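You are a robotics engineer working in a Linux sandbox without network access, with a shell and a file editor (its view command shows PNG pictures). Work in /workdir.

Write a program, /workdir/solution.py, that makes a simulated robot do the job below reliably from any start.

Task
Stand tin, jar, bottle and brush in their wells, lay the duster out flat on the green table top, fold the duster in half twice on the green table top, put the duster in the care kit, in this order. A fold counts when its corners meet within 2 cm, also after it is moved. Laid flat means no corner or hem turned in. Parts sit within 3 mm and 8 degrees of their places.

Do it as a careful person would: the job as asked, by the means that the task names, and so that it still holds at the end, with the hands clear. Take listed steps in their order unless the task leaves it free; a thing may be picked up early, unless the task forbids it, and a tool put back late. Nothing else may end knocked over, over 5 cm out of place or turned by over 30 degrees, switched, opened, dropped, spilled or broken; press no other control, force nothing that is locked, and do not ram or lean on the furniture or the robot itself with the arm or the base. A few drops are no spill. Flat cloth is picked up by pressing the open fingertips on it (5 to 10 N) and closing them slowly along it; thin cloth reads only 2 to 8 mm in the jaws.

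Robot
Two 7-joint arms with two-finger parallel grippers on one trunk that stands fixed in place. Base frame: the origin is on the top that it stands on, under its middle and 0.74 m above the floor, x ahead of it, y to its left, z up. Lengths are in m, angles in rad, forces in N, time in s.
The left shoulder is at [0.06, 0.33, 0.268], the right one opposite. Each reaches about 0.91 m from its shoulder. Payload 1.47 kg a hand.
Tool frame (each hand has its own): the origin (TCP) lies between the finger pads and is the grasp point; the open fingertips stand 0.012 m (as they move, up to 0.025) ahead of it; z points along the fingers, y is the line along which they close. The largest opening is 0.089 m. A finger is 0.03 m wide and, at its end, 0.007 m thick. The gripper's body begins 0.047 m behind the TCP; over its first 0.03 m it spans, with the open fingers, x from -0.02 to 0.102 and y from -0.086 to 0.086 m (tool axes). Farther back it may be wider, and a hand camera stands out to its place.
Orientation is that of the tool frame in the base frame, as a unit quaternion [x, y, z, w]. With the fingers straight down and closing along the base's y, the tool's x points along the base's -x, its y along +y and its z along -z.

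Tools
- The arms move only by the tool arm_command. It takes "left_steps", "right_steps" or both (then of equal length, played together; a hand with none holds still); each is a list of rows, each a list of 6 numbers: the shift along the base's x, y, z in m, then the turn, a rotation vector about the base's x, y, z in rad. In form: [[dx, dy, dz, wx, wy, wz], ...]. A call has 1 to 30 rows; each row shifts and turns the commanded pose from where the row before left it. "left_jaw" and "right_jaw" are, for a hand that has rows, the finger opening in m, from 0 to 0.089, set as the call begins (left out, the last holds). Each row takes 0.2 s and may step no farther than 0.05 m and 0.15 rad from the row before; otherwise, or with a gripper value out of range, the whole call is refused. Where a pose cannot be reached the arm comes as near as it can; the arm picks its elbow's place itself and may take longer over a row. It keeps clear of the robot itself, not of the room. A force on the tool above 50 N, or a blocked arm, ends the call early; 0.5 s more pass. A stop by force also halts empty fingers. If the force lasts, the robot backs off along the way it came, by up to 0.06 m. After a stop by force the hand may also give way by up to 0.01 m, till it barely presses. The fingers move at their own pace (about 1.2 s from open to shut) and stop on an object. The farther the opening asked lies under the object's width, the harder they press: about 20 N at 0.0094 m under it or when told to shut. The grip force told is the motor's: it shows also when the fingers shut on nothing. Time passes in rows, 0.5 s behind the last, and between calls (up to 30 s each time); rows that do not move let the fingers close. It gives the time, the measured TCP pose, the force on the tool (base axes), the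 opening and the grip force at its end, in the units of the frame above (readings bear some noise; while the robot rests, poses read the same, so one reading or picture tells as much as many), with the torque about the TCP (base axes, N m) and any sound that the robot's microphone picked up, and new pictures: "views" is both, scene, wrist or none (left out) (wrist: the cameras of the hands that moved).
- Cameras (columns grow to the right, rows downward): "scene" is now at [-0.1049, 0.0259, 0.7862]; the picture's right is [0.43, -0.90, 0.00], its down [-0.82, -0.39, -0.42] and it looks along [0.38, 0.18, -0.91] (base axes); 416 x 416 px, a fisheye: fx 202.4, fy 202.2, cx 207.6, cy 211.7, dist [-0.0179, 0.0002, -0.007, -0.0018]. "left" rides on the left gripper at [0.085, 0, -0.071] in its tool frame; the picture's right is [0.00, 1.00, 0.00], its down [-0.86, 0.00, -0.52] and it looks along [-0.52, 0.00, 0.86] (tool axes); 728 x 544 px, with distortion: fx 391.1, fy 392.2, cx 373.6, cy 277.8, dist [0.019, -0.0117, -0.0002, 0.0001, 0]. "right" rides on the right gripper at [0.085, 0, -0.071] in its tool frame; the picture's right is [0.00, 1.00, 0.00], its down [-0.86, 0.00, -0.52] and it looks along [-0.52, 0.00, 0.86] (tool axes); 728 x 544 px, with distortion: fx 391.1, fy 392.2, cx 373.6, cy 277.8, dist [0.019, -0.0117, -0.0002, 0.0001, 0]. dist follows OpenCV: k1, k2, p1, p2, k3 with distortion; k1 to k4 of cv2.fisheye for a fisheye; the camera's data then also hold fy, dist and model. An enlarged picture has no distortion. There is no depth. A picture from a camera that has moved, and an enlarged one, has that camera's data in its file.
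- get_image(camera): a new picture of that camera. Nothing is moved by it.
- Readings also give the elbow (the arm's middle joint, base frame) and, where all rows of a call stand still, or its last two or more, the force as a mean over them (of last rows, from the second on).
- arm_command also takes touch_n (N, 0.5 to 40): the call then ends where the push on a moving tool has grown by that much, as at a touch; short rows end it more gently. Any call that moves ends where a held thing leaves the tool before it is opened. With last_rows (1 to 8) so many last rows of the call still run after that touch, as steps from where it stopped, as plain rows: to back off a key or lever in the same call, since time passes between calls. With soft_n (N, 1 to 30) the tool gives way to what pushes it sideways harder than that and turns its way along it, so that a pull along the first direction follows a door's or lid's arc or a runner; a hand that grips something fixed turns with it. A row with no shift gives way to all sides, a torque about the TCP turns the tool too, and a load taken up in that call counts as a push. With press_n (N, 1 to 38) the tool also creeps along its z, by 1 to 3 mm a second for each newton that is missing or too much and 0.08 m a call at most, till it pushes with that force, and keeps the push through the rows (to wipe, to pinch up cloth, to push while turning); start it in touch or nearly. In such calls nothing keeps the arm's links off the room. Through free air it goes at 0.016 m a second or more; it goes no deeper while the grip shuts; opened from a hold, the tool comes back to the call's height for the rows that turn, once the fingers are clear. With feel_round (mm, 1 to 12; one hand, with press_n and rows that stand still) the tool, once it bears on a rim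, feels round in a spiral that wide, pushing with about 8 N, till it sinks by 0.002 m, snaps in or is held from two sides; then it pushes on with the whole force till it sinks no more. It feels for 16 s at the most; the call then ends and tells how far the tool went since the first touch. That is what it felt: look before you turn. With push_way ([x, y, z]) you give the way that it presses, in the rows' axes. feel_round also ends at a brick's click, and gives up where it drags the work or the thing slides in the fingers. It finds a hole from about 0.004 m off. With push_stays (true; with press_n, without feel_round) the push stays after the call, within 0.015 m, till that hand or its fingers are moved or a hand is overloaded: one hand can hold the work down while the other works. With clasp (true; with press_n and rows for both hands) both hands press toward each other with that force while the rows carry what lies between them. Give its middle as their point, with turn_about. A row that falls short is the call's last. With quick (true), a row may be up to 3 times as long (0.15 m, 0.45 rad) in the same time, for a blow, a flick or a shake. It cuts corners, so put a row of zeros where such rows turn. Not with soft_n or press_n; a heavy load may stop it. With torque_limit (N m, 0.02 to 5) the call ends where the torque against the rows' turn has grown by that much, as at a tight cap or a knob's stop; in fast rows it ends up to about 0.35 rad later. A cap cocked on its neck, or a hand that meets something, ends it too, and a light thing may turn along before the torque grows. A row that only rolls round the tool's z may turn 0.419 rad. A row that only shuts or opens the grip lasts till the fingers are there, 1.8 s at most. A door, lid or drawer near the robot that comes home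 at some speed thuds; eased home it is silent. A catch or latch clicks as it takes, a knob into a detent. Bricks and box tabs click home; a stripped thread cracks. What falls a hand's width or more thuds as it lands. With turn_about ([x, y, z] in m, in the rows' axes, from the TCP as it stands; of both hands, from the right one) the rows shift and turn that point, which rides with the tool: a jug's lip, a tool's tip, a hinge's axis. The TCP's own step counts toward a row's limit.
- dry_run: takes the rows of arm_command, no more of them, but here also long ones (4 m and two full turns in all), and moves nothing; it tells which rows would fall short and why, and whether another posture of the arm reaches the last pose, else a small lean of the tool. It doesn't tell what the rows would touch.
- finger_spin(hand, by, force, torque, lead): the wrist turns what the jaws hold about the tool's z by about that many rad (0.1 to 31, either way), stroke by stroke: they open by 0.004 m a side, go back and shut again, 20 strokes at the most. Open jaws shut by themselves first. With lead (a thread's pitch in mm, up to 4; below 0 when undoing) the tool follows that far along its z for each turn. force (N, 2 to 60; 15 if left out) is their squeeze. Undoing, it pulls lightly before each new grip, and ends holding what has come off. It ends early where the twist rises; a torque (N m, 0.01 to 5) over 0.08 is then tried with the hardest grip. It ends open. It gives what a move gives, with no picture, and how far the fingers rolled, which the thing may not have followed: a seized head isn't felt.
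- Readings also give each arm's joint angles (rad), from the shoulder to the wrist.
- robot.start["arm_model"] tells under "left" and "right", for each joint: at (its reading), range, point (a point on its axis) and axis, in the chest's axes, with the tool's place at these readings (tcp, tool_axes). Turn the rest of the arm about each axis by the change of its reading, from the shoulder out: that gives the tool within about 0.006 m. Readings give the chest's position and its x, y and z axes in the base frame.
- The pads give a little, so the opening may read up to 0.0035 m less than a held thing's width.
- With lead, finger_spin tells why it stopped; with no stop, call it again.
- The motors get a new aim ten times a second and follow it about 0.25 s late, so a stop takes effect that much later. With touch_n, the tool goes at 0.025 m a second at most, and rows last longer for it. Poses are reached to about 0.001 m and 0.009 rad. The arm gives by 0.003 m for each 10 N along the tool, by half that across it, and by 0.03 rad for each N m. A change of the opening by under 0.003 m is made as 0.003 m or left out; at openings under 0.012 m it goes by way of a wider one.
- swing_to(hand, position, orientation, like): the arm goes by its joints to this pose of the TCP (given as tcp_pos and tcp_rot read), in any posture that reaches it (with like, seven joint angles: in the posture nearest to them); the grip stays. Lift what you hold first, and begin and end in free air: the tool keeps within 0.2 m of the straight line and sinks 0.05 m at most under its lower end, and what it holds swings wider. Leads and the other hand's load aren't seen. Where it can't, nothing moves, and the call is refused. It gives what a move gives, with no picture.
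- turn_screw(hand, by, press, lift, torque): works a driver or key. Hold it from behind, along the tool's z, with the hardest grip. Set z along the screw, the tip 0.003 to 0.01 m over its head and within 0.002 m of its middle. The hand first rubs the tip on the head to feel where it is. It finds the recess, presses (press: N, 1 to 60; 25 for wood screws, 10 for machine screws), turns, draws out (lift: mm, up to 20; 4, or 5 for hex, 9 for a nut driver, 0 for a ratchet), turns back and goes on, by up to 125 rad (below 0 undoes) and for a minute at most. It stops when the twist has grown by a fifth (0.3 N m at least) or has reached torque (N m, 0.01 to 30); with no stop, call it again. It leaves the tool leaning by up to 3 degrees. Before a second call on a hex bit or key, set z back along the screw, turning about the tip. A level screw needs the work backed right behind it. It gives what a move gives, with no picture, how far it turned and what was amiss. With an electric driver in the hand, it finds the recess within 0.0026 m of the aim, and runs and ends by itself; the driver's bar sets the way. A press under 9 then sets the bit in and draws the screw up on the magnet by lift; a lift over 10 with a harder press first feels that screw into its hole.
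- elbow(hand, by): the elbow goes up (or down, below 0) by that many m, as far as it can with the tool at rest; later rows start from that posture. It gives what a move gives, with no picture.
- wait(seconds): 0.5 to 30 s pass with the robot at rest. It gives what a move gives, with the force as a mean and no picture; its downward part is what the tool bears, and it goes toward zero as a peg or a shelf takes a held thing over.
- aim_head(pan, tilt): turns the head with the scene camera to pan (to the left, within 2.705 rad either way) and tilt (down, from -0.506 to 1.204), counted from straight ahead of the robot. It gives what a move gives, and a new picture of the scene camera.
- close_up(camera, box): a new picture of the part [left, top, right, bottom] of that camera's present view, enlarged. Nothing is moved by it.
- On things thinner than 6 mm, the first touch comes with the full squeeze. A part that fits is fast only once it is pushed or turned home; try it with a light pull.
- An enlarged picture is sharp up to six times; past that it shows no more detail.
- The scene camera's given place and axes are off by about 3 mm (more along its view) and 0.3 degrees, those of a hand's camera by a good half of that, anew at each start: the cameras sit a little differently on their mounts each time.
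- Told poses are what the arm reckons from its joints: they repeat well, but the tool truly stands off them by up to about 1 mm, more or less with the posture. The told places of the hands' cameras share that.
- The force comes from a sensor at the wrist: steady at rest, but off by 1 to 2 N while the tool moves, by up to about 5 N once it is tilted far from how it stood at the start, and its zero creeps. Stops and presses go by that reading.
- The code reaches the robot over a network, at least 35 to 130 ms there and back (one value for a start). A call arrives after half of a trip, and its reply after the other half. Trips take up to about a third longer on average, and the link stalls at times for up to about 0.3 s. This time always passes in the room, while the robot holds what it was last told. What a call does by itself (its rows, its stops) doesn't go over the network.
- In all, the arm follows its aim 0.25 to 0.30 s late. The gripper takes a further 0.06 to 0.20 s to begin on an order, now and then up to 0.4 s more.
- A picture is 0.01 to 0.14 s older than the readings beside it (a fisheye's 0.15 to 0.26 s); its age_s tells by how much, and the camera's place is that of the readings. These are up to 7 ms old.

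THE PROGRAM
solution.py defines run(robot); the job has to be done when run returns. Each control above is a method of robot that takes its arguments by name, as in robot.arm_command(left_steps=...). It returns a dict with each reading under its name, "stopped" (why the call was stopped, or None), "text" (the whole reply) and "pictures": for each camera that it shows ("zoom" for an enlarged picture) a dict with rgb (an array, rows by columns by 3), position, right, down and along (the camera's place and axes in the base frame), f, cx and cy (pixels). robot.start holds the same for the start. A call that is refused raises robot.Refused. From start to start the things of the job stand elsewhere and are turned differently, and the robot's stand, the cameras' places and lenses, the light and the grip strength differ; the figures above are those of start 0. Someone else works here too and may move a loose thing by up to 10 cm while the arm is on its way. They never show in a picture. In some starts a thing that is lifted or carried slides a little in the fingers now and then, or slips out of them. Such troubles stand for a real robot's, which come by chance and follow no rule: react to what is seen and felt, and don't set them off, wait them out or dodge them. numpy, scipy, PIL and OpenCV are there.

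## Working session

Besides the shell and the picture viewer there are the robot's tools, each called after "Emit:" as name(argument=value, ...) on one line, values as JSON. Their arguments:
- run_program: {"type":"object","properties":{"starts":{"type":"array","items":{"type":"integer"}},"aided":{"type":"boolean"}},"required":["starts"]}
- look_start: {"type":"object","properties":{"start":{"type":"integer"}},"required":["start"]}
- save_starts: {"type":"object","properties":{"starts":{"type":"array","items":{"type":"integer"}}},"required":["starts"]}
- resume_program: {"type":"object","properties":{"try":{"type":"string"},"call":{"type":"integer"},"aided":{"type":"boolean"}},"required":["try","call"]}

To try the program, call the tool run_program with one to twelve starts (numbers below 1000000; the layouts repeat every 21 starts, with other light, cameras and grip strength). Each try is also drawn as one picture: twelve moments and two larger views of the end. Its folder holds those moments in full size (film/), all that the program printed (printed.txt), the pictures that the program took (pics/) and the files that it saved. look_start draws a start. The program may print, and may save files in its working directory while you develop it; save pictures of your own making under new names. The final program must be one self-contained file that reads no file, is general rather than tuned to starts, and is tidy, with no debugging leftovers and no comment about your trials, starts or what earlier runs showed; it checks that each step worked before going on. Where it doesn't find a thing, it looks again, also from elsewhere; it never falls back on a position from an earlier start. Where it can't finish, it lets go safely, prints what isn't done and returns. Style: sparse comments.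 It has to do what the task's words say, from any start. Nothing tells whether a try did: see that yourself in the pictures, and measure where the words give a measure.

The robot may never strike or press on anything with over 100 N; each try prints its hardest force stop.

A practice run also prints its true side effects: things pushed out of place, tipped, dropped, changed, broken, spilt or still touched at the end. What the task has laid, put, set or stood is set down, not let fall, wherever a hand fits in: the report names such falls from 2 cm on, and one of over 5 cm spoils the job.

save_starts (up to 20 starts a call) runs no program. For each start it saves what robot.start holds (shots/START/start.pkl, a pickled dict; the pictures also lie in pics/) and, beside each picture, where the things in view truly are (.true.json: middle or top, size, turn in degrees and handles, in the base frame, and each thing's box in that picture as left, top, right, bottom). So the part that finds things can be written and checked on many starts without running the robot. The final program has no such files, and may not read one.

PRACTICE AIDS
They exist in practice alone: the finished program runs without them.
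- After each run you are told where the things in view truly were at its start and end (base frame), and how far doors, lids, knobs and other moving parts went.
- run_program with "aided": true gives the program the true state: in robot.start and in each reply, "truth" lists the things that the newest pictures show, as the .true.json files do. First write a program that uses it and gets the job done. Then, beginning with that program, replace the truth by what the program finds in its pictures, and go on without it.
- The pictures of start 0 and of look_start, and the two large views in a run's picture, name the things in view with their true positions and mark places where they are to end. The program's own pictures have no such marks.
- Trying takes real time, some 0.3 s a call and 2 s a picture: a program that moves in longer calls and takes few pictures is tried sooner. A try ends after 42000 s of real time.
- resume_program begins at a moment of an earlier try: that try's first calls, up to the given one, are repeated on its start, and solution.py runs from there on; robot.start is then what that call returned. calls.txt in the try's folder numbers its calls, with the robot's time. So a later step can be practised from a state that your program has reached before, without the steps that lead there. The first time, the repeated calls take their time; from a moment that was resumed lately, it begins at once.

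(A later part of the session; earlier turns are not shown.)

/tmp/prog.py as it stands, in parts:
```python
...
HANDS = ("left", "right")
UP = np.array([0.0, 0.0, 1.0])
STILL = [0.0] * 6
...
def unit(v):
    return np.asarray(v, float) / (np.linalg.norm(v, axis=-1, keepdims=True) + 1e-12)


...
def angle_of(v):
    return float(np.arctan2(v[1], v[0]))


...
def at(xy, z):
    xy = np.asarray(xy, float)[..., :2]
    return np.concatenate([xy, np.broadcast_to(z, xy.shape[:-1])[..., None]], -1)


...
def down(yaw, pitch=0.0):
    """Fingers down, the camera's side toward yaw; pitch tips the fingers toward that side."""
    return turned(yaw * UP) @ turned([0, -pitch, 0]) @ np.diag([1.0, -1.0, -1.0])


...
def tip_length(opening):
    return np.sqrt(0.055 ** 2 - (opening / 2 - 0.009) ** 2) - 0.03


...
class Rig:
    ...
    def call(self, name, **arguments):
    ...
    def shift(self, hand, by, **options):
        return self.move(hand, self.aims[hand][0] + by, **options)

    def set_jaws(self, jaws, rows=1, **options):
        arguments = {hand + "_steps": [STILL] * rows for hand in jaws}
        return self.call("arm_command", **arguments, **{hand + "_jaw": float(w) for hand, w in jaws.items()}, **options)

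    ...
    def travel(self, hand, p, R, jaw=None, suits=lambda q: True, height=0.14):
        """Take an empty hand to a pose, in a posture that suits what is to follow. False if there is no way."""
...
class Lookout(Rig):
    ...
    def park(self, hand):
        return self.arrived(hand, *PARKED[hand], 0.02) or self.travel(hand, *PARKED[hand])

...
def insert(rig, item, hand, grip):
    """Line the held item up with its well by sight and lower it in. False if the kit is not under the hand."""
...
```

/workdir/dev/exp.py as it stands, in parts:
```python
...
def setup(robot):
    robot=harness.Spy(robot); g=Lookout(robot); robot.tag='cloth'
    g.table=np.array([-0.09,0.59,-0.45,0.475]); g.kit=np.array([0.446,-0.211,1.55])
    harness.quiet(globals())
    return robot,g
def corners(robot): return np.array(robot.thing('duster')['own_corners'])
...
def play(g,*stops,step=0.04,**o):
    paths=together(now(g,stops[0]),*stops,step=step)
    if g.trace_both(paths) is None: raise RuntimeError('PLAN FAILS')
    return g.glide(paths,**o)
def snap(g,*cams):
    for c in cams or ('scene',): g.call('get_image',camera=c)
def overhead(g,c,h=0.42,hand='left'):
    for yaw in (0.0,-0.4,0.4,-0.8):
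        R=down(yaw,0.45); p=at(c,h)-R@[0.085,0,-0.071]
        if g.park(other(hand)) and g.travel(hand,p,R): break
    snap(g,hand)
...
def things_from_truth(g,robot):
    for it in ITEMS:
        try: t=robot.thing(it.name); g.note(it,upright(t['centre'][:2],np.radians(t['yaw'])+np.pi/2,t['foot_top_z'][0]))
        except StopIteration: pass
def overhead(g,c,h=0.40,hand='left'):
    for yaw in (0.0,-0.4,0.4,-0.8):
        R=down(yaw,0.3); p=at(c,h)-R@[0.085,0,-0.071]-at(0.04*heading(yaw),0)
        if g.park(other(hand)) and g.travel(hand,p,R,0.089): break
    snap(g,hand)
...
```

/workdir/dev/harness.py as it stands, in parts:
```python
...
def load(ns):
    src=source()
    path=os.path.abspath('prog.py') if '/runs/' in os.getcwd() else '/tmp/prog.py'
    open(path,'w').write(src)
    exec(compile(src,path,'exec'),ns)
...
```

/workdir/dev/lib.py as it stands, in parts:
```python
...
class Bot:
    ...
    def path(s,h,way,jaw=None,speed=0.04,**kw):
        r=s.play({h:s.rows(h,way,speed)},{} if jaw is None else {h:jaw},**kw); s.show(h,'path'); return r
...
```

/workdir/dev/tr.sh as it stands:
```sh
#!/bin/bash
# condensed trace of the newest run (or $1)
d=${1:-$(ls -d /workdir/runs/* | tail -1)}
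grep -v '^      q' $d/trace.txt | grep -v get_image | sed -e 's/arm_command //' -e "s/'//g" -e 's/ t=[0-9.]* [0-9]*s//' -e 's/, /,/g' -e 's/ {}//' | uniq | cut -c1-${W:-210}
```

View /workdir/viz/m.png

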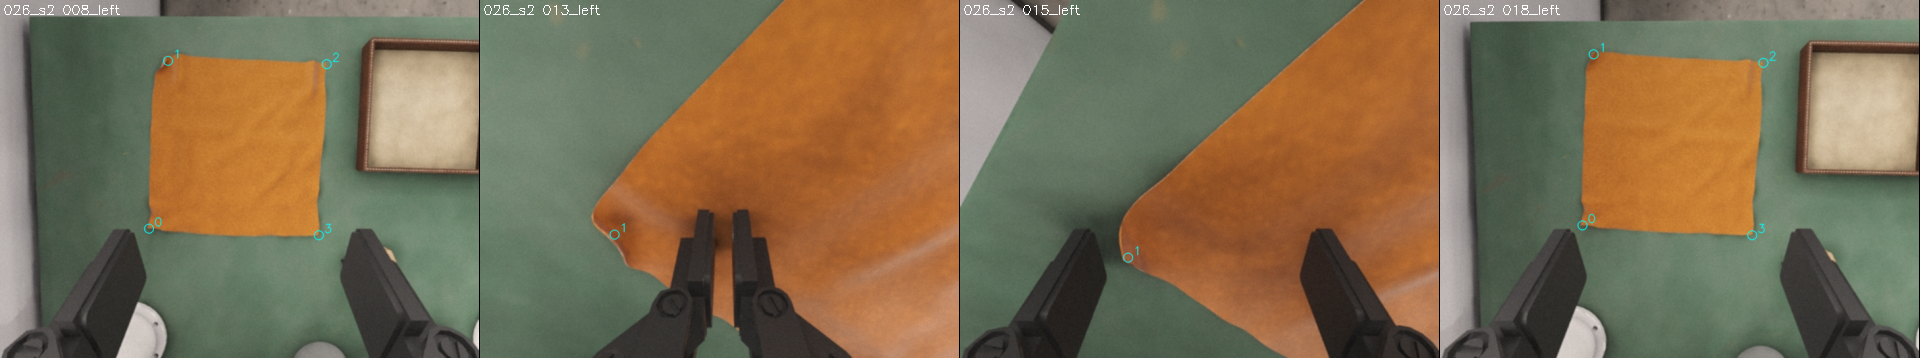

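```bash
cd /workdir && cat >> dev/exp.py <<'E'
def tippose(p,yaw,pitch=0.0,jaw=0.0):
    R=down(yaw,pitch); return np.asarray(p,float)+0.015*abs(np.sin(pitch))*UP-tip_length(jaw)*R[:,2],R
def pinch2(g,spots,jaw,press,slide):
    for h,(xy,yaw,pitch) in spots.items():
        if not g.travel(h,*tippose(at(xy,0.05),yaw,pitch,jaw),jaw): raise RuntimeError('TRAVEL FAILS '+h)
    play(g,{h:tippose(at(xy,0.011),yaw,pitch,jaw) for h,(xy,yaw,pitch) in spots.items()})
    for h in spots: g.shift(h,[0,0,-0.03],step=0.003,touch_n=1.2)
    g.call('arm_command',**{h+'_steps':[STILL]*3 for h in spots},press_n=press,push_way=[0,0,-1])
    g.call('arm_command',**{h+'_steps':[list(at(slide[h]/5,0))+[0,0,0]]*5+[STILL]*3 for h in spots},**{h+'_jaw':0.0 for h in spots},press_n=press,push_way=[0,0,-1])
E
cat > solution.py <<'E'
import sys; sys.path.insert(0,'/workdir/dev')
import harness; harness.load(globals()); exec(open('/workdir/dev/exp.py').read())
D=np.radians
def run(robot):
    robot,g=setup(robot); things_from_truth(g,robot); C=corners(robot)[:,:2]
    C[1]=C[0]+C[2]-C[3]
    v=unit(C[3]-C[0]); u=unit(C[1]-C[0]); a=angle_of(v); jaw=0.034
    src={'left':C[1]-0.028*u+0.006*v,'right':C[0]+0.028*u+0.006*v}
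    slide={'left':-u*jaw/2,'right':u*jaw/2}
    yaw={'left':a,'right':a+np.pi}; p0={'left':0,'right':-0.0}; p1={'left':0,'right':0.8}
    g.park('left')
    pinch2(g,{h:(src[h],yaw[h],p0[h]) for h in HANDS},jaw,5,slide); snap(g,'left','right')
    T=0.289-0.012
    def stop(t,z): return {h:tippose(at(src[h]+slide[h]+v*T*t,z),yaw[h],p0[h]+min(1,t*1.3)*(p1[h]-p0[h])) for h in HANDS}
    play(g,stop(0.03,0.02),stop(0.42,0.12),stop(0.58,0.12),stop(0.95,0.025),stop(1,0.01),step=0.02)
    snap(g,'left','right')
    g.set_jaws({h:0.04 for h in HANDS}); snap(g,'left','right')
    play(g,{h:(g.aims[h][0]+at(0.02*v,0.01),g.aims[h][1]) for h in HANDS},stop(1.1,0.1))
    overhead(g,[0.38,0.1],0.36)
E
```

```text
(no output)
```

Emit:
resume_program(try="026_start2", call=158, aided=true)

```text
start 2: the program crashed; ended at 254 s after 5 calls; force stops 0; side effects: none; picture: runs/027_start2/film.png
truly, at the start (base frame, m): care kit middle [0.446, -0.211, 0.015], turned 89.0 degrees; horsehair brush middle [0.196, -0.072, 0.018], turned -155.0 degrees; balm tin middle [0.058, -0.196, 0.014], turned 173.0 degrees; wax jar middle [0.232, -0.367, 0.021], turned 79.0 degrees; lotion bottle middle [0.296, -0.381, 0.042], turned 95.0 degrees; duster middle [0.375, 0.19, 0.02], its own corners [[0.407, 0.06, 0.001], [0.388, 0.19, 0.001], [0.276, 0.295, 0.001], [0.43, 0.174, 0.021]], 20% lying open; green table top top [0.25, 0.012, 0.0], turned 0.0 degrees; care kit top [0.447, -0.161, 0.005], turned 89.0 degrees
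truly, at the end (base frame, m): care kit middle [0.446, -0.211, 0.015], turned 89.0 degrees; horsehair brush middle [0.196, -0.072, 0.018], turned -155.0 degrees; balm tin middle [0.058, -0.196, 0.014], turned 173.0 degrees; wax jar middle [0.232, -0.367, 0.021], turned 79.0 degrees; lotion bottle middle [0.296, -0.381, 0.042], turned 95.0 degrees; duster middle [0.394, 0.153, 0.002], its own corners [[0.262, 0.304, 0.008], [0.539, 0.276, 0.018], [0.532, 0.0, 0.001], [0.244, 0.017, 0.006]], 97% lying open; green table top top [0.25, 0.012, 0.0], turned 0.0 degrees; care kit top [0.447, -0.161, 0.005], turned 89.0 degrees
Traceback (most recent call last):
  File "solution.py", line 12, in run
    pinch2(g,{h:(src[h],yaw[h],p0[h]) for h in HANDS},jaw,5,slide); snap(g,'left','right')
    ~~~~~~^^^^^^^^^^^^^^^^^^^^^^^^^^^^^^^^^^^^^^^^^^^^^^^^^^^^^^^^
  File "<string>", line 94, in pinch2
RuntimeError: TRAVEL FAILS right
```

```bash
cd /workdir && W=230 dev/tr.sh | grep -E 'cloth|press|##|lean' | tail -32; d=$(ls -d runs/* | tail -1); python dev/cshow.py 4 480 $d/rec/*.png; tail -1 $d/calls.txt
```

```text
163 254.1 s arm_commandTraceback (most recent call last):
  File "/workdir/dev/cshow.py", line 20, in <module>
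    fs=sys.argv[3:]; montage([marked(f) for f in fs],[short(f) for f in fs],int(sys.argv[1]),int(sys.argv[2]))
                              ~~~~~~^^^
  File "/workdir/dev/cshow.py", line 5, in marked
    p,st,tag=harness.rec(f); v=View(p); im=p['rgb'][...,::-1].copy()
             ~~~~~~~~~~~^^^
  File "/workdir/dev/harness.py", line 44, in rec
    p,st,tag=pickle.load(open(fn[:-4]+'.pkl','rb')); p['rgb']=np.ascontiguousarray(cv2.imread(fn[:-4]+'.png')[...,::-1]); return p,st,tag
                         ~~~~^^^^^^^^^^^^^^^^^^^^^
FileNotFoundError: [Errno 2] No such file or directory: 'runs/027_start2/rec/*.pkl'
```

View /workdir/viz/m.png

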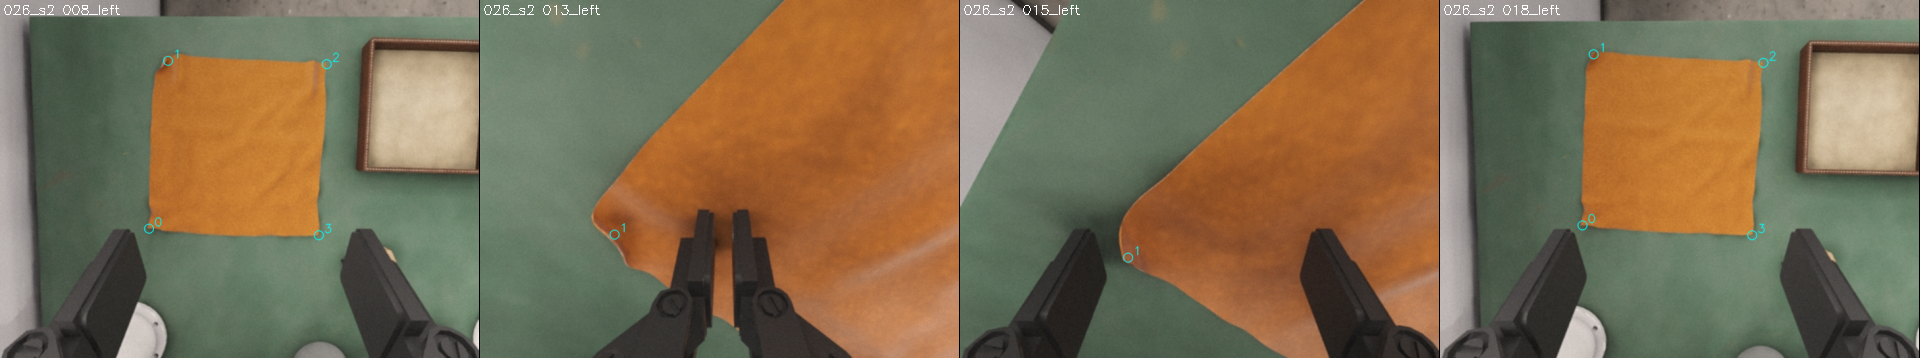

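```bash
cd /workdir && ls && ls src dev && wc -l src/*.py dev/*.py && cat src/10_head.py src/20_arm.py
```

```text
dev
pics
runs
shots
solution.py
src
start0
viz
dev:
__pycache__
body.py
bundle.py
colours.py
cshow.py
edgecol.py
exp.py
fake.py
find1.py
fit1.py
geo.py
harness.py
kin.py
kitmeas.py
lib.py
mont.py
notes.sh
seat1.py
tr.sh

src:
10_head.py
20_arm.py
30_rig.py
40_view.py
45_models.py
50_lookout.py
60_items.py
  107 src/10_head.py
  122 src/20_arm.py
  208 src/30_rig.py
  172 src/40_view.py
  135 src/45_models.py
  145 src/50_lookout.py
  266 src/60_items.py
   29 dev/body.py
   80 dev/bundle.py
   26 dev/colours.py
   20 dev/cshow.py
   25 dev/edgecol.py
   98 dev/exp.py
   14 dev/fake.py
   18 dev/find1.py
   33 dev/fit1.py
   30 dev/geo.py
   47 dev/harness.py
   24 dev/kin.py
   19 dev/kitmeas.py
  103 dev/lib.py
    9 dev/mont.py
   23 dev/seat1.py
 1753 total
"""Pack a leather care kit: four things into their wells, then the duster laid flat, folded twice and put in."""
import copy
import itertools

import cv2
import numpy as np
from scipy import ndimage
from scipy.optimize import least_squares
from scipy.spatial.distance import cdist
from scipy.spatial.transform import Rotation

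HANDS = ("left", "right")
UP = np.array([0.0, 0.0, 1.0])
STILL = [0.0] * 6


class Retry(Exception):
    """A step went wrong in a way that a new look may mend."""


class GiveUp(Exception):
    """The job cannot be finished."""


def other(hand):
    return "right" if hand == "left" else "left"


def wrap(angle):
    return (angle + np.pi) % (2 * np.pi) - np.pi


def norm(v):
    return float(np.linalg.norm(v))


def unit(v):
    return np.asarray(v, float) / (np.linalg.norm(v, axis=-1, keepdims=True) + 1e-12)


def heading(angle):
    return np.array([np.cos(angle), np.sin(angle)])


def angle_of(v):
    return float(np.arctan2(v[1], v[0]))


def perp(v):
    v = np.asarray(v)
    return np.stack([-v[..., 1], v[..., 0]], -1)


def cross2(a, b):
    return a[..., 0] * b[..., 1] - a[..., 1] * b[..., 0]


def at(xy, z):
    xy = np.asarray(xy, float)[..., :2]
    return np.concatenate([xy, np.broadcast_to(z, xy.shape[:-1])[..., None]], -1)


def turned(rotvec):
    return cv2.Rodrigues(np.asarray(rotvec, float))[0]


def rotvec_of(R):
    return Rotation.from_matrix(R).as_rotvec()


def placed(points, pose):
    """Points of a thing's own frame, for the thing at pose (x, y, yaw)."""
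    points = np.array(points, float)
    points[..., :2] = points[..., :1] * heading(pose[2]) + points[..., 1:2] * perp(heading(pose[2])) + pose[:2]
    return points


def local(points, pose):
    d = np.asarray(points, float)[..., :2] - pose[:2]
    return np.stack([d @ heading(pose[2]), d @ perp(heading(pose[2]))], -1)


def down(yaw, pitch=0.0):
    """Fingers down, the camera's side toward yaw; pitch tips the fingers toward that side."""
    return turned(yaw * UP) @ turned([0, -pitch, 0]) @ np.diag([1.0, -1.0, -1.0])


def upright(xy, yaw=0.0, z=0.0):
    return at(xy, z), turned(yaw * UP)


def lean(R):
    return float(np.arccos(np.clip(abs(R[2, 2]), 0, 1)))


def compose(a, b):
    return a[0] + a[1] @ b[0], a[1] @ b[1]


def inverse(a):
    return -a[1].T @ a[0], a[1].T


def tip_length(opening):
    return np.sqrt(0.055 ** 2 - (opening / 2 - 0.009) ** 2) - 0.03


# ---------------------------------------------------------------- arms and clearance

def beads(*bars):
    """Spheres (x, y, z, radius) along bars given as (start, end, radius, count)."""
    return np.vstack([np.c_[np.linspace(a, b, n), np.full(n, r)] for a, b, r, n in bars])


def hand_spheres(p, R, opening):
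    w, tip = opening / 2, tip_length(opening)
    bars = [((0.045, 0, -0.095), (0.075, 0, -0.078), 0.01, 3), ((0.086, 0, -0.066), (0.086, 0, -0.066), 0.021, 1),
            ((0, -0.02, -0.105), (0, 0.02, -0.105), 0.04, 2)]
    for s in (-1, 1):
        bars += [((-0.011, s * (w + 0.003), tip - 0.004), (0.011, s * (w + 0.003), tip - 0.004), 0.004, 4),
                 ((-0.008, s * (w + 0.006), tip - 0.02), (0.008, s * (w + 0.006), tip - 0.02), 0.008, 2),
                 ((0, s * (w + 0.012), tip - 0.04), (0, s * (w + 0.024), tip - 0.064), 0.015, 3),
                 ((0, s * (w / 2 + 0.044), -0.068), (0, s * 0.045, -0.09), 0.018, 2)]
    s = beads(*bars)
    s[:, :3] = s[:, :3] @ R.T + p
    return s


TRUNK = beads(((0, 0, 0.03), (0, 0, 0.09), 0.05, 3), ((0.04, 0, 0.12), (0.04, 0, 0.12), 0.035, 1),
              ((-0.005, 0, 0.13), (-0.11, 0, 0.76), 0.028, 18))


def gap(a, b):
    return float((cdist(a[:, :3], b[:, :3]) - a[:, 3:] - b[:, 3]).min()) if len(a) and len(b) else 1.0


class Arm:
    def __init__(self, model, chest):
        self.q0, self.limits = np.array(model["at"]), np.array(model["range"])
        self.points, self.axes = np.array(model["point"]) + chest, unit(model["axis"])
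        self.tcp = np.array(model["tcp"]) + chest
        self.tool = Rotation.from_matrix(np.array(model["tool_axes"]).T).as_matrix()
        self.shoulder = self.points[1]
        self.side = np.sign(self.shoulder[1])

    def fk(self, q):
        R, t, P, A = np.eye(3), np.zeros(3), np.empty((7, 3)), np.empty((7, 3))
        for i in range(7):
            P[i], A[i] = R @ self.points[i] + t, R @ self.axes[i]
            R = R @ turned(self.axes[i] * (q[i] - self.q0[i]))
            t = P[i] - R @ self.points[i]
        return R @ self.tcp + t, R @ self.tool, P, A

    def bearing(self, p):
        return angle_of(np.asarray(p)[:2] - self.shoulder[:2])

    def reach(self, p):
        return norm(np.asarray(p)[:2] - self.shoulder[:2])

    def converge(self, q, p, R, swivel=None, rounds=6):
        """Least joint motion from q to the pose; with swivel, the elbow leans that far toward the trunk."""
        for _ in range(rounds):
            p0, R0, P, A = self.fk(q)
            J = np.vstack([np.cross(A, p0 - P).T, 0.3 * A.T])
            e = np.r_[p - p0, 0.3 * cv2.Rodrigues(R @ R0.T)[0].ravel()]
            if swivel is not None:
                ahead = unit(P[5] - P[1])
                normal = turned(self.side * swivel * ahead) @ unit(np.cross(UP, ahead))
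                J = np.vstack([J, 0.3 * (np.cross(A, P[3] - P) @ normal) * (np.arange(7) < 3)])
                e = np.r_[e, -0.2 * normal @ (P[3] - P[1])]
            if norm(e) < 3e-4:
                return q
            dq = J.T @ np.linalg.solve(J @ J.T + 1e-5 * np.eye(len(e)), e)
            q = q + dq * min(1.0, 0.4 / np.abs(dq).max())
        return None

    def posture(self, p, R, swivel):
        """Elbow-up joint angles for a pose, or None."""
        wrist = p - 0.247 * R[:, 2]
        far = np.clip(self.reach(wrist) / 0.65, 0, 1)
        q = np.array([-self.side * self.bearing(wrist), 1.6 * far ** 2 - 0.7, 0.0, 2.9 - 1.7 * far, 0.0, 1.0, 0.0])
        q[6] = rotvec_of(self.fk(q)[1].T @ R)[2] * np.sign(self.axes[6] @ self.tool[:, 2])
        q = self.converge(q, p, R, swivel, 30)
        if q is None:
            return None
        q = np.r_[wrap(q[:3]), q[3], wrap(q[4]), q[5], wrap(q[6])]
        flipped = np.r_[wrap(q[0] + np.pi), -q[1], wrap(q[2] + np.pi), q[3:]]
        return min((q, flipped), key=lambda v: abs(v[0]) + abs(v[2]))

    def slack(self, q):
        return float(min((q - self.limits[:, 0]).min(), (self.limits[:, 1] - q).min(), q[3] - 0.5, 3.13 - q[3]))

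    def spheres(self, q, opening):
        """Spheres of the upper arm, of the forearm and of the hand."""
        p, R, P, A = self.fk(q)
        S, E, W = P[1], P[3], P[5]
        up, fore = unit(P[2] - S), A[4] * np.sign(A[4] @ (W - E))
        s, e, bend = -0.095 * self.side * A[1], 0.095 * self.side * A[3], W - 0.26 * fore
        upper = beads((at(S, 0.04), S, 0.048, 6), (S + s, S + s + 0.11 * up, 0.046, 3),
                      (S + 0.13 * up, E, 0.048, 4), (E + e / 2, E + e, 0.046, 2))
        lower = beads((bend + e, bend, 0.045, 3), (W - 0.2 * fore, W, 0.044, 5),
                      (P[6] - 0.09 * R[:, 2], P[6] + 0.02 * R[:, 2], 0.041, 4))
        return upper, lower, hand_spheres(p, R, opening)


def line(start, *stops, step=0.04, turn=0.13, long_way=False, least=1):
    """Poses along straight legs, without the start; long_way turns the other way about the vertical."""
    poses, (p0, R0) = [], start
    for p, R in stops:
        yaw = wrap(angle_of(R[:, 1]) - angle_of(R0[:, 1]))
        if long_way and abs(yaw) > 0.5:
            yaw -= 2 * np.pi * np.sign(yaw)
        rest = rotvec_of(turned(-yaw * UP) @ R @ R0.T)
        n = int(max(least, np.ceil(norm(p - p0) / step), np.ceil((np.hypot(yaw, norm(rest)) + abs(rest[2])) / turn)))
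        poses += [(p0 + (p - p0) * t, turned(yaw * t * UP) @ turned(rest * t) @ R0) for t in np.arange(1, n + 1) / n]
        p0, R0 = p, R
    return poses


def together(start, *stops, **pace):
    """Paths of equal length for the hands of these {hand: pose} stops."""
    paths = {hand: [] for hand in start}
    for a, b in zip((start,) + stops, stops):
        count = max(len(line(a[hand], b[hand], **pace)) for hand in start)
        for hand in start:
            paths[hand] += line(a[hand], b[hand], least=count, **pace)
    return paths
```

```bash
cd /workdir && cat src/30_rig.py src/40_view.py
```

```text
KIT_HALF, KIT_TOP = np.array([0.1525, 0.102]), 0.03
TRAY, TRAY_HALF, TRAY_FLOOR = np.array([0.0505, 0.0]), np.array([0.095, 0.095]), 0.005
INSERT, INSERT_HALF, INSERT_TOP = np.array([-0.0985, 0.0]), np.array([0.047, 0.095]), 0.024
WELL_FLOOR, WELL_PLAY = 0.012, 0.00075


class Rig:
    """The robot, with what is known of the room and moves that keep clear of it."""

    def __init__(self, robot):
        self.robot, self.state = robot, dict(robot.start)
        chest = np.array(self.state["chest position"])
        self.arms = {h: Arm(self.state["arm_model"][h], chest) for h in HANDS}
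        self.aims = {hand: self.pose(hand) for hand in HANDS}
        self.table = None
        self.kit = None
        self.things = {}

    def call(self, name, **arguments):
        reply = getattr(self.robot, name)(**arguments)
        self.state.update(reply)
        if "clock" in reply:
            for hand in HANDS:
                self.follow(hand, reply.get("stopped") or "press_n" in arguments)
        if "passed its limit" in reply["text"]:
            hand = "left" if "(left hand)" in reply["text"] else "right"
            self.things[f"bump {len(self.things)}"] = hand_spheres(*self.pose(hand), self.opening(hand))
            raise Retry(f"the {hand} hand met something")
        return reply

    def follow(self, hand, lost):
        """Rows add to the commanded pose, and the readings scatter round it: keep a mean."""
        (p, R), (now, S) = self.aims[hand], self.pose(hand)
        turn = rotvec_of(S @ R.T)
        share = 1.0 if lost or norm(now - p) > 0.0025 or norm(turn) > 0.02 else 0.25
        self.aims[hand] = p + share * (now - p), turned(share * turn) @ R

    def pose(self, hand):
        return np.array(self.state[hand + "_tcp_pos"]), Rotation.from_quat(self.state[hand + "_tcp_rot"]).as_matrix()

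    def joints(self, hand):
        return np.array(self.state[hand + "_joint angles"])

    def opening(self, hand):
        return self.state[hand + "_opening"]

    def force(self, hand):
        return np.array(self.state[hand + "_contact_force"])

    def ground(self, s):
        """Height of what lies under each sphere."""
        if self.kit is None:
            return np.zeros(len(s))
        where, r = local(s, self.kit), s[:, 3:]
        height = np.where((np.abs(where) < KIT_HALF + r).all(1), KIT_TOP, 0.0)
        height[(np.abs(where - TRAY) < TRAY_HALF - r).all(1)] = TRAY_FLOOR
        height[(np.abs(where - INSERT) < INSERT_HALF - r).all(1)] = INSERT_TOP
        return height

    def room(self, hand, q, opening, partner=None, ignore=None):
        """Spare clearance of a posture, below zero where it is too near to anything."""
        arm = self.arms[hand]
        upper, lower, tool = arm.spheres(q, opening)
        if partner is None:
            partner = self.body(other(hand))
        moving = np.vstack([upper[5:], lower, tool])
        things = [s for name, s in self.things.items() if name != ignore]
        return min((arm.slack(q) - 0.04) / 10,
                   self.table[3] - 0.005 - (moving[:, 1] + moving[:, 3]).max(),
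                   (tool[:, :2] - tool[:, 3:] - [-0.06, min(self.table[2], -0.4) - 0.11]).min(),
                   self.table[1] + 0.12 - (tool[:, 0] + tool[:, 3]).max(),
                   gap(moving, TRUNK) - 0.015, gap(moving, partner) - 0.015,
                   gap(np.vstack([lower[-4:], tool]), upper[:9]) - 0.008,
                   gap(tool, np.vstack(things)) - 0.004 if things else 1.0,
                   (tool[:, 2] - tool[:, 3] * 0.9 - self.ground(tool)).min() + 0.002,
                   (lower[:, 2] - lower[:, 3]).min() - 0.05)

    def body(self, hand, q=None, opening=None):
        return np.vstack(self.arms[hand].spheres(self.joints(hand) if q is None else q,
                                                 self.opening(hand) if opening is None else opening))

    def trace(self, hand, q, poses, opening, partner=None, ignore=None):
        """The postures along a path, or None if one is out of reach or too near to something."""
        partner = self.body(other(hand)) if partner is None else partner
        floor, postures = min(0.0, self.room(hand, q, opening, partner, ignore) - 0.001), []
        for p, R in poses:
            q = self.arms[hand].converge(q, p, R)
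            if q is None or self.room(hand, q, opening, partner, ignore) < floor:
                return None
            postures.append(q)
        return postures

    def trace_both(self, paths, start=None, opening=0.01):
        """The postures at the end of paths played together, or None."""
        def room():
            return min(self.room(hand, q[hand], opening, self.body(other(hand), q[other(hand)], opening)) for hand in paths)

        q = {hand: self.joints(hand) for hand in HANDS} | (start or {})
        floor = min(0.0, room() - 0.001)
        for poses in zip(*paths.values()):
            for hand, pose in zip(paths, poses):
                q[hand] = self.arms[hand].converge(q[hand], *pose)
                if q[hand] is None:
                    return None
            if room() < floor:
                return None
        return q

    def postures(self, hand, p, R, opening, partner=None, ignore=None):
        for swivel in (0.3, 0.55, 0.0, 0.8, -0.3) if hand == "left" else (0.0, -0.35, 0.35, -0.7, 0.7):
            q = self.arms[hand].posture(p, R, swivel)
            if q is None:
                return
            if self.room(hand, q, opening, partner, ignore) >= 0:
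                yield q

    def glide(self, paths, jaws=None, **options):
        """Follow poses with one hand or both; a shorter path waits at its end."""
        count = max(len(path) for path in paths.values())
        for first in range(0, count, 30):
            arguments = {hand + "_jaw": float(w) for hand, w in (jaws or {}).items() if first == 0}
            for hand, path in paths.items():
                chain = [self.aims[hand]] + (path + path[-1:] * count)[first:min(first + 30, count)]
                rows = np.array([np.r_[b[0] - a[0], rotvec_of(b[1] @ a[1].T)] for a, b in zip(chain, chain[1:])])
                rows[0] /= max(1.0, norm(rows[0, :3]) / 0.0495, norm(rows[0, 3:]) / 0.149)
                arguments[hand + "_steps"], self.aims[hand] = rows.tolist(), chain[-1]
            reply = self.call("arm_command", **arguments, **options)
            if reply["stopped"]:
                break
        return reply

    def move(self, hand, p, R=None, step=0.04, jaw=None, **options):
        start = self.aims[hand]
        path = line(start, (np.asarray(p, float), start[1] if R is None else R), step=step)
        return self.glide({hand: path}, None if jaw is None else {hand: jaw}, **options)

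    def shift(self, hand, by, **options):
        return self.move(hand, self.aims[hand][0] + by, **options)

    def set_jaws(self, jaws, rows=1, **options):
        arguments = {hand + "_steps": [STILL] * rows for hand in jaws}
        return self.call("arm_command", **arguments, **{hand + "_jaw": float(w) for hand, w in jaws.items()}, **options)

    def arrived(self, hand, p, R, within=0.006):
        now = self.pose(hand)
        return norm(now[0] - p) < within and norm(rotvec_of(now[1] @ R.T)) < 0.06

    def travel(self, hand, p, R, jaw=None, suits=lambda q: True, height=0.14):
        """Take an empty hand to a pose, in a posture that suits what is to follow. False if there is no way."""
        p, arm = np.asarray(p, float), self.arms[hand]
        if self.go_straight(hand, p, R, jaw, suits, height) or self.go_by_joints(hand, p, R, jaw, suits):
            return True
        for bearing in (arm.bearing(self.pose(hand)[0]), arm.bearing(p), -0.2 * arm.side):
            hub = at(arm.shoulder[:2] + 0.36 * heading(bearing), 0.25), down(bearing)
            if self.go_straight(hand, *hub) or self.go_by_joints(hand, *hub):
                if self.go_straight(hand, p, R, jaw, suits, height) or self.go_by_joints(hand, p, R, jaw, suits):
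                    return True
        return False

    def go_straight(self, hand, p, R, jaw=None, suits=lambda q: True, height=0.14):
        start, opening = self.pose(hand), max(self.opening(hand), jaw or 0.0)
        near = norm(start[0][:2] - p[:2]) < 0.03 and norm(rotvec_of(R @ start[1].T)) < 0.4
        for level, long_way in itertools.product((0.0,) * near + (height, height + 0.08), (False, True)):
            top = max(level, min(start[0][2], p[2]))
            stops = [(at(start[0], top), start[1])] * bool(start[0][2] < top - 0.005)
            stops += [(at(p, top), R)] * bool(p[2] < top - 0.005)
            path = line(start, *stops, (p, R), long_way=long_way)
            postures = self.trace(hand, self.joints(hand), path, opening)
            if postures and self.room(hand, postures[-1], jaw or opening) >= 0 and suits(postures[-1]):
                self.glide({hand: path}, None if jaw is None else {hand: jaw})
                return self.arrived(hand, p, R) and suits(self.joints(hand))
        return False

    def go_by_joints(self, hand, p, R, jaw=None, suits=lambda q: True):
        opening = jaw or self.opening(hand)
        for level in (0.17, 0.24, 0.32):
            top = (at(p, max(p[2], level)), R)
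            descent = line(top, (p, R))
            for q in self.postures(hand, *top, opening):
                postures = self.trace(hand, q, descent, opening)
                if postures and suits(postures[-1]) and self.swing(hand, q, *top, level):
                    if self.trace(hand, self.joints(hand), descent, opening):
                        self.move(hand, p, R, jaw=jaw)
                        return self.arrived(hand, p, R) and suits(self.joints(hand))
        return False

    def swing(self, hand, goal, p, R, level):
        start, opening, partner = self.pose(hand), self.opening(hand), self.body(other(hand))
        rise = line(start, (at(start[0], max(start[0][2], level)), start[1]))
        postures = self.trace(hand, self.joints(hand), rise, opening)
        if not postures:
            return False
        q, arm = postures[-1], self.arms[hand]
        floor = min(0.0, self.room(hand, q, opening) - 0.002)
        for t in np.linspace(0, 1, 14):
            between = q + t * (goal - q)
            if self.room(hand, between, opening, partner) < floor or arm.fk(between)[0][2] < 0.13:
                return False
        if start[0][2] < level - 0.005:
            self.glide({hand: rise})
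        try:
            self.call("swing_to", hand=hand, position=p.tolist(), like=goal.tolist(),
                      orientation=Rotation.from_matrix(R).as_quat().tolist())
        except self.robot.Refused:
            return False
        return self.arrived(hand, p, R)


# ---------------------------------------------------------------- pictures

TABLE_GREEN = np.float32([112, 140, 117])
# Bands of log(red / green), log(blue / green) and brightness, once the table has been given its true colour.
COLOURS = {
    "table": ((-0.40, -0.11), (-0.36, -0.03), (45, 230)),
    "cream": ((0.00, 0.18), (-0.42, -0.11), (50, 330)),
    "well": ((0.00, 0.40), (-0.70, -0.10), (15, 200)),
    "leather": ((0.18, 1.00), (-0.50, 0.00), (10, 150)),
    "label": ((-0.07, 0.09), (-0.17, 0.02), (150, 330)),
    "white": ((-0.11, 0.09), (-0.20, 0.08), (90, 330)),
    "black": ((-0.15, 0.15), (-0.20, 0.20), (-20, 145)),
    "yellow": ((-0.04, 0.24), (-1.60, -0.36), (105, 330)),
    "amber": ((0.35, 1.50), (-2.00, -0.40), (15, 125)),
    "band": ((-1.60, -0.30), (-0.70, -0.10), (15, 150)),
    "wood": ((0.095, 0.30), (-0.50, -0.18), (100, 330)),
    "tan": ((-0.04, 0.30), (-0.50, -0.07), (70, 330)),
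    "orange": ((0.24, 1.20), (-2.50, -0.52), (30, 330)),
}


def within(value, band, soft):
    return np.clip(np.minimum(value - band[0], band[1] - value) / soft + 0.5, 0, 1)


class View:
    def __init__(self, picture, mount=np.zeros(6)):
        axes = Rotation.from_matrix(np.array([picture[k] for k in ("right", "down", "along")]).T).as_matrix()
        self.eye, self.axes = picture["position"] + axes @ mount[:3], axes @ turned(mount[3:])
        self.focal = np.array([picture["f"], picture.get("fy", picture["f"])])
        self.centre = np.array([picture["cx"], picture["cy"]])
        self.dist, self.fisheye = picture.get("dist", np.zeros(5)), picture.get("model") == "fisheye"
        rgb = picture["rgb"].astype(np.float32) + 1
        green = (rgb[..., 1] > 1.1 * rgb[..., 0]) & (rgb[..., 1] > 1.04 * rgb[..., 2]) & (rgb[..., 1] > 70) \
            & (rgb[..., 1] < 1.5 * rgb[..., 0])
        self.gain = TABLE_GREEN / np.median(rgb[green], 0) if green.mean() > 0.01 else np.ones(3, np.float32)
        self.rgb = rgb * self.gain
        self.grey, self.red = self.rgb.mean(2), 3 * (self.rgb[..., 0] - self.rgb[..., 1])
        r, g, b = cv2.split(cv2.GaussianBlur(self.rgb, (0, 0), 0.7))
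        self.tones = np.log(r / g), np.log(b / g), (r + g + b) / 3
        self.maps, self.clear = {"any": np.ones_like(self.grey)}, np.ones_like(self.grey)

    def behind(self, spheres):
        """The same view, with what these spheres hide left out."""
        view, turns = copy.copy(self), np.linspace(0, 2 * np.pi, 12, endpoint=False)[:, None]
        view.clear = self.clear.copy()
        for sphere in spheres:
            way = sphere[:3] - self.eye
            if norm(way) > 1.2 * sphere[3] and way @ self.axes[:, 2] > 0.3 * norm(way):
                a = unit(np.cross(way, self.axes[:, 0] + 0.01))
                rim = sphere[:3] + 1.1 * sphere[3] * (np.cos(turns) * a + np.sin(turns) * np.cross(unit(way), a))
                cv2.fillConvexPoly(view.clear, self.project(rim).clip(-3000, 3000).round().astype(np.int32), 0.0)
        return view

    def colour(self, name):
        if name not in self.maps:
            if name.startswith("not "):
                self.maps[name] = 1 - self.colour(name[4:])
            else:
                bands = zip(self.tones, COLOURS[name], (0.05, 0.07, 30))
                self.maps[name] = np.prod([within(*band) for band in bands], 0)
        return self.maps[name]

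    def project(self, points):
        c, k = (np.asarray(points, float) - self.eye) @ self.axes, self.dist
        if self.fisheye:
            r = np.hypot(c[..., :1], c[..., 1:2]) + 1e-12
            t = np.minimum(np.arctan2(r, c[..., 2:]), 1.6)
            n = c[..., :2] / r * t * np.polyval([k[3], k[2], k[1], k[0], 1], t * t)
        else:
            n = c[..., :2] / np.maximum(c[..., 2:], 1e-4)
            r2 = np.minimum((n * n).sum(-1, keepdims=True), 2.5)
            tangential = np.array([k[3], k[2]])
            n = n * (np.polyval([k[4], k[1], k[0], 1], r2) + 2 * (n @ tangential)[..., None]) + r2 * tangential
        return n * self.focal + self.centre

    def pixels(self, image, uv, outside=0.0):
        shape = uv.shape[:-1]
        flat = np.clip(uv.reshape(-1, 2), -9, 9999).astype(np.float32)
        padded = np.resize(flat, (len(flat) // 512 + 1, 512, 2))
        values = cv2.remap(image, padded, None, cv2.INTER_LINEAR, borderValue=outside)
        return values.reshape((-1,) + image.shape[2:])[:len(flat)].reshape(shape + image.shape[2:])

    def sample(self, name, points):
        """How far the points have this colour, and how far they are in sight."""
        uv = self.project(points)
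        seen = self.pixels(self.clear, uv)
        return self.pixels(self.colour(name), uv) * seen, seen


class Edge:
    """A line on a thing, with the way to its brighter (or redder) side and the colours on either side."""

    def __init__(self, points, toward, bright, dark, shown=True, red=False):
        keep = np.broadcast_to(shown, len(points))
        self.points, self.along = points[keep], unit(np.gradient(points, axis=0))[keep]
        self.toward = np.broadcast_to(toward, points.shape)[keep]
        self.bright, self.dark, self.red = bright, dark, red

    def seek(self, view, p, R, reach):
        """Model points in sight, their normals in the picture, where the edge lies and whether it was found."""
        world = self.points @ R.T + p
        uv = view.project(world)
        along = unit(view.project(world + 1e-4 * self.along @ R.T) - uv)
        normal = perp(along)
        normal *= np.sign(((view.project(world + 1e-4 * self.toward @ R.T) - uv) * normal).sum(1))[:, None]
        offsets = np.arange(-reach - 4, reach + 4.1, 0.5)
        across = uv[:, None] + offsets[:, None] * normal[:, None]
        clear = view.pixels(view.clear, across)[:, np.abs(offsets) <= 4].min(1) > 0.99
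        profile = sum(view.pixels(view.red if self.red else view.grey, across + k * along[:, None]) for k in (-1.5, 0, 1.5)) / 3
        stroke = self.dark == "stroke"
        slope = ndimage.gaussian_filter1d(profile, 2.0, axis=1, order=1 + stroke, mode="nearest") * (1 + 3 * stroke)
        probe = int(np.clip(0.004 * view.focal[0] / norm(world[0] - view.eye), 4, 6))
        score = np.sqrt(np.maximum(slope, 0)) * np.roll(view.pixels(view.colour(self.bright), across), -probe, 1)
        score *= np.roll(view.pixels(view.colour(self.bright if stroke else self.dark), across), probe, 1)
        score *= (slope >= np.roll(slope, 1, 1)) & (slope >= np.roll(slope, -1, 1)) & (np.abs(offsets) <= reach)
        best = (score * (1 - 0.4 * np.abs(offsets) / reach)).argmax(1).clip(1, len(offsets) - 2)
        rows = np.arange(len(uv))
        a, b, c = (slope[rows, best + k] for k in (-1, 0, 1))
        offset = offsets[best] + 0.25 * np.clip((a - c) / (a - 2 * b + c - 1e-9), -1, 1)
        found = (score[rows, best] > 0.6) & (b > 0.8)
        return [v[clear] for v in (self.points, normal, uv + offset[:, None] * normal, found)]


def fit_edges(view, model, p, R, spread, reaches=(14, 6, 3), axes=np.eye(3)):
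    """Refine a pose by a model's edges. Gives the pose, the share of edge points in sight that agree, their count."""
    def pose(x):
        return p + axes @ x[:3], turned(axes @ x[3:]) @ R

    def misses(x):
        q, S = pose(x)
        return ((view.project(points[found] @ S.T + q) - targets[found]) * normals[found]).sum(1)

    x, spread = np.zeros(6), np.asarray(spread, float)
    for reach in reaches:
        q, S = pose(x)
        parts = [edge.seek(view, q, S, reach) for edge in model((view.eye - q) @ S) if len(edge.points)]
        points, normals, targets, found = (np.concatenate(part) for part in zip(*parts))
        if found.sum() < 8:
            return p, R, 0.0, 0
        for _ in range(6):
            miss = misses(x)
            J = np.array([(misses(x + 1e-6 * e) - miss) / 1e-6 for e in np.eye(6)]).T
            weight = 1 / (miss ** 2 + (reach / 5) ** 2)
            x = x - np.linalg.solve(J.T * weight @ J + np.diag(spread ** -2), J.T * weight @ miss + x / spread ** 2)
    agree = int((np.abs(misses(x)) < 1.5).sum())
    return *pose(x), agree / len(found), agree


def plan_grid(centre, half, cell):
    steps = [np.arange(-round(h / cell), round(h / cell) + 1) * cell for h in np.broadcast_to(half, 2)]
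    return np.stack(np.meshgrid(*steps, indexing="ij"), -1) + centre


def match(view, patches, size, yaws, grid, base=0.0, count=3):
    """The best places (score, x, y, yaw) for a pattern of patches, each given as (height, colour, outline test)."""
    cell = grid[1, 0, 0] - grid[0, 0, 0]
    offsets, score = plan_grid(0.0, size, cell), np.ones((len(yaws),) + grid.shape[:2], np.float32)
    for z, colour, covers in patches:
        hits, seen = view.sample(colour, at(grid, base + z))
        for k, yaw in enumerate(yaws):
            kernel = covers(local(offsets, np.array([0, 0, yaw]))).astype(np.float32)
            hit, shown = (cv2.filter2D(m, -1, kernel / kernel.sum(), borderType=cv2.BORDER_CONSTANT) for m in (hits, seen))
            score[k] *= np.maximum(hit, 0) / np.maximum(shown, 0.6)
    best, places = score.max(0), []
    for _ in range(count):
        i = np.unravel_index(best.argmax(), best.shape)
        places.append((float(best[i]), np.r_[grid[i], yaws[score[:, i[0], i[1]].argmax()]]))
        best[np.linalg.norm(grid - grid[i], axis=-1) < 0.025] = 0
    return places
```

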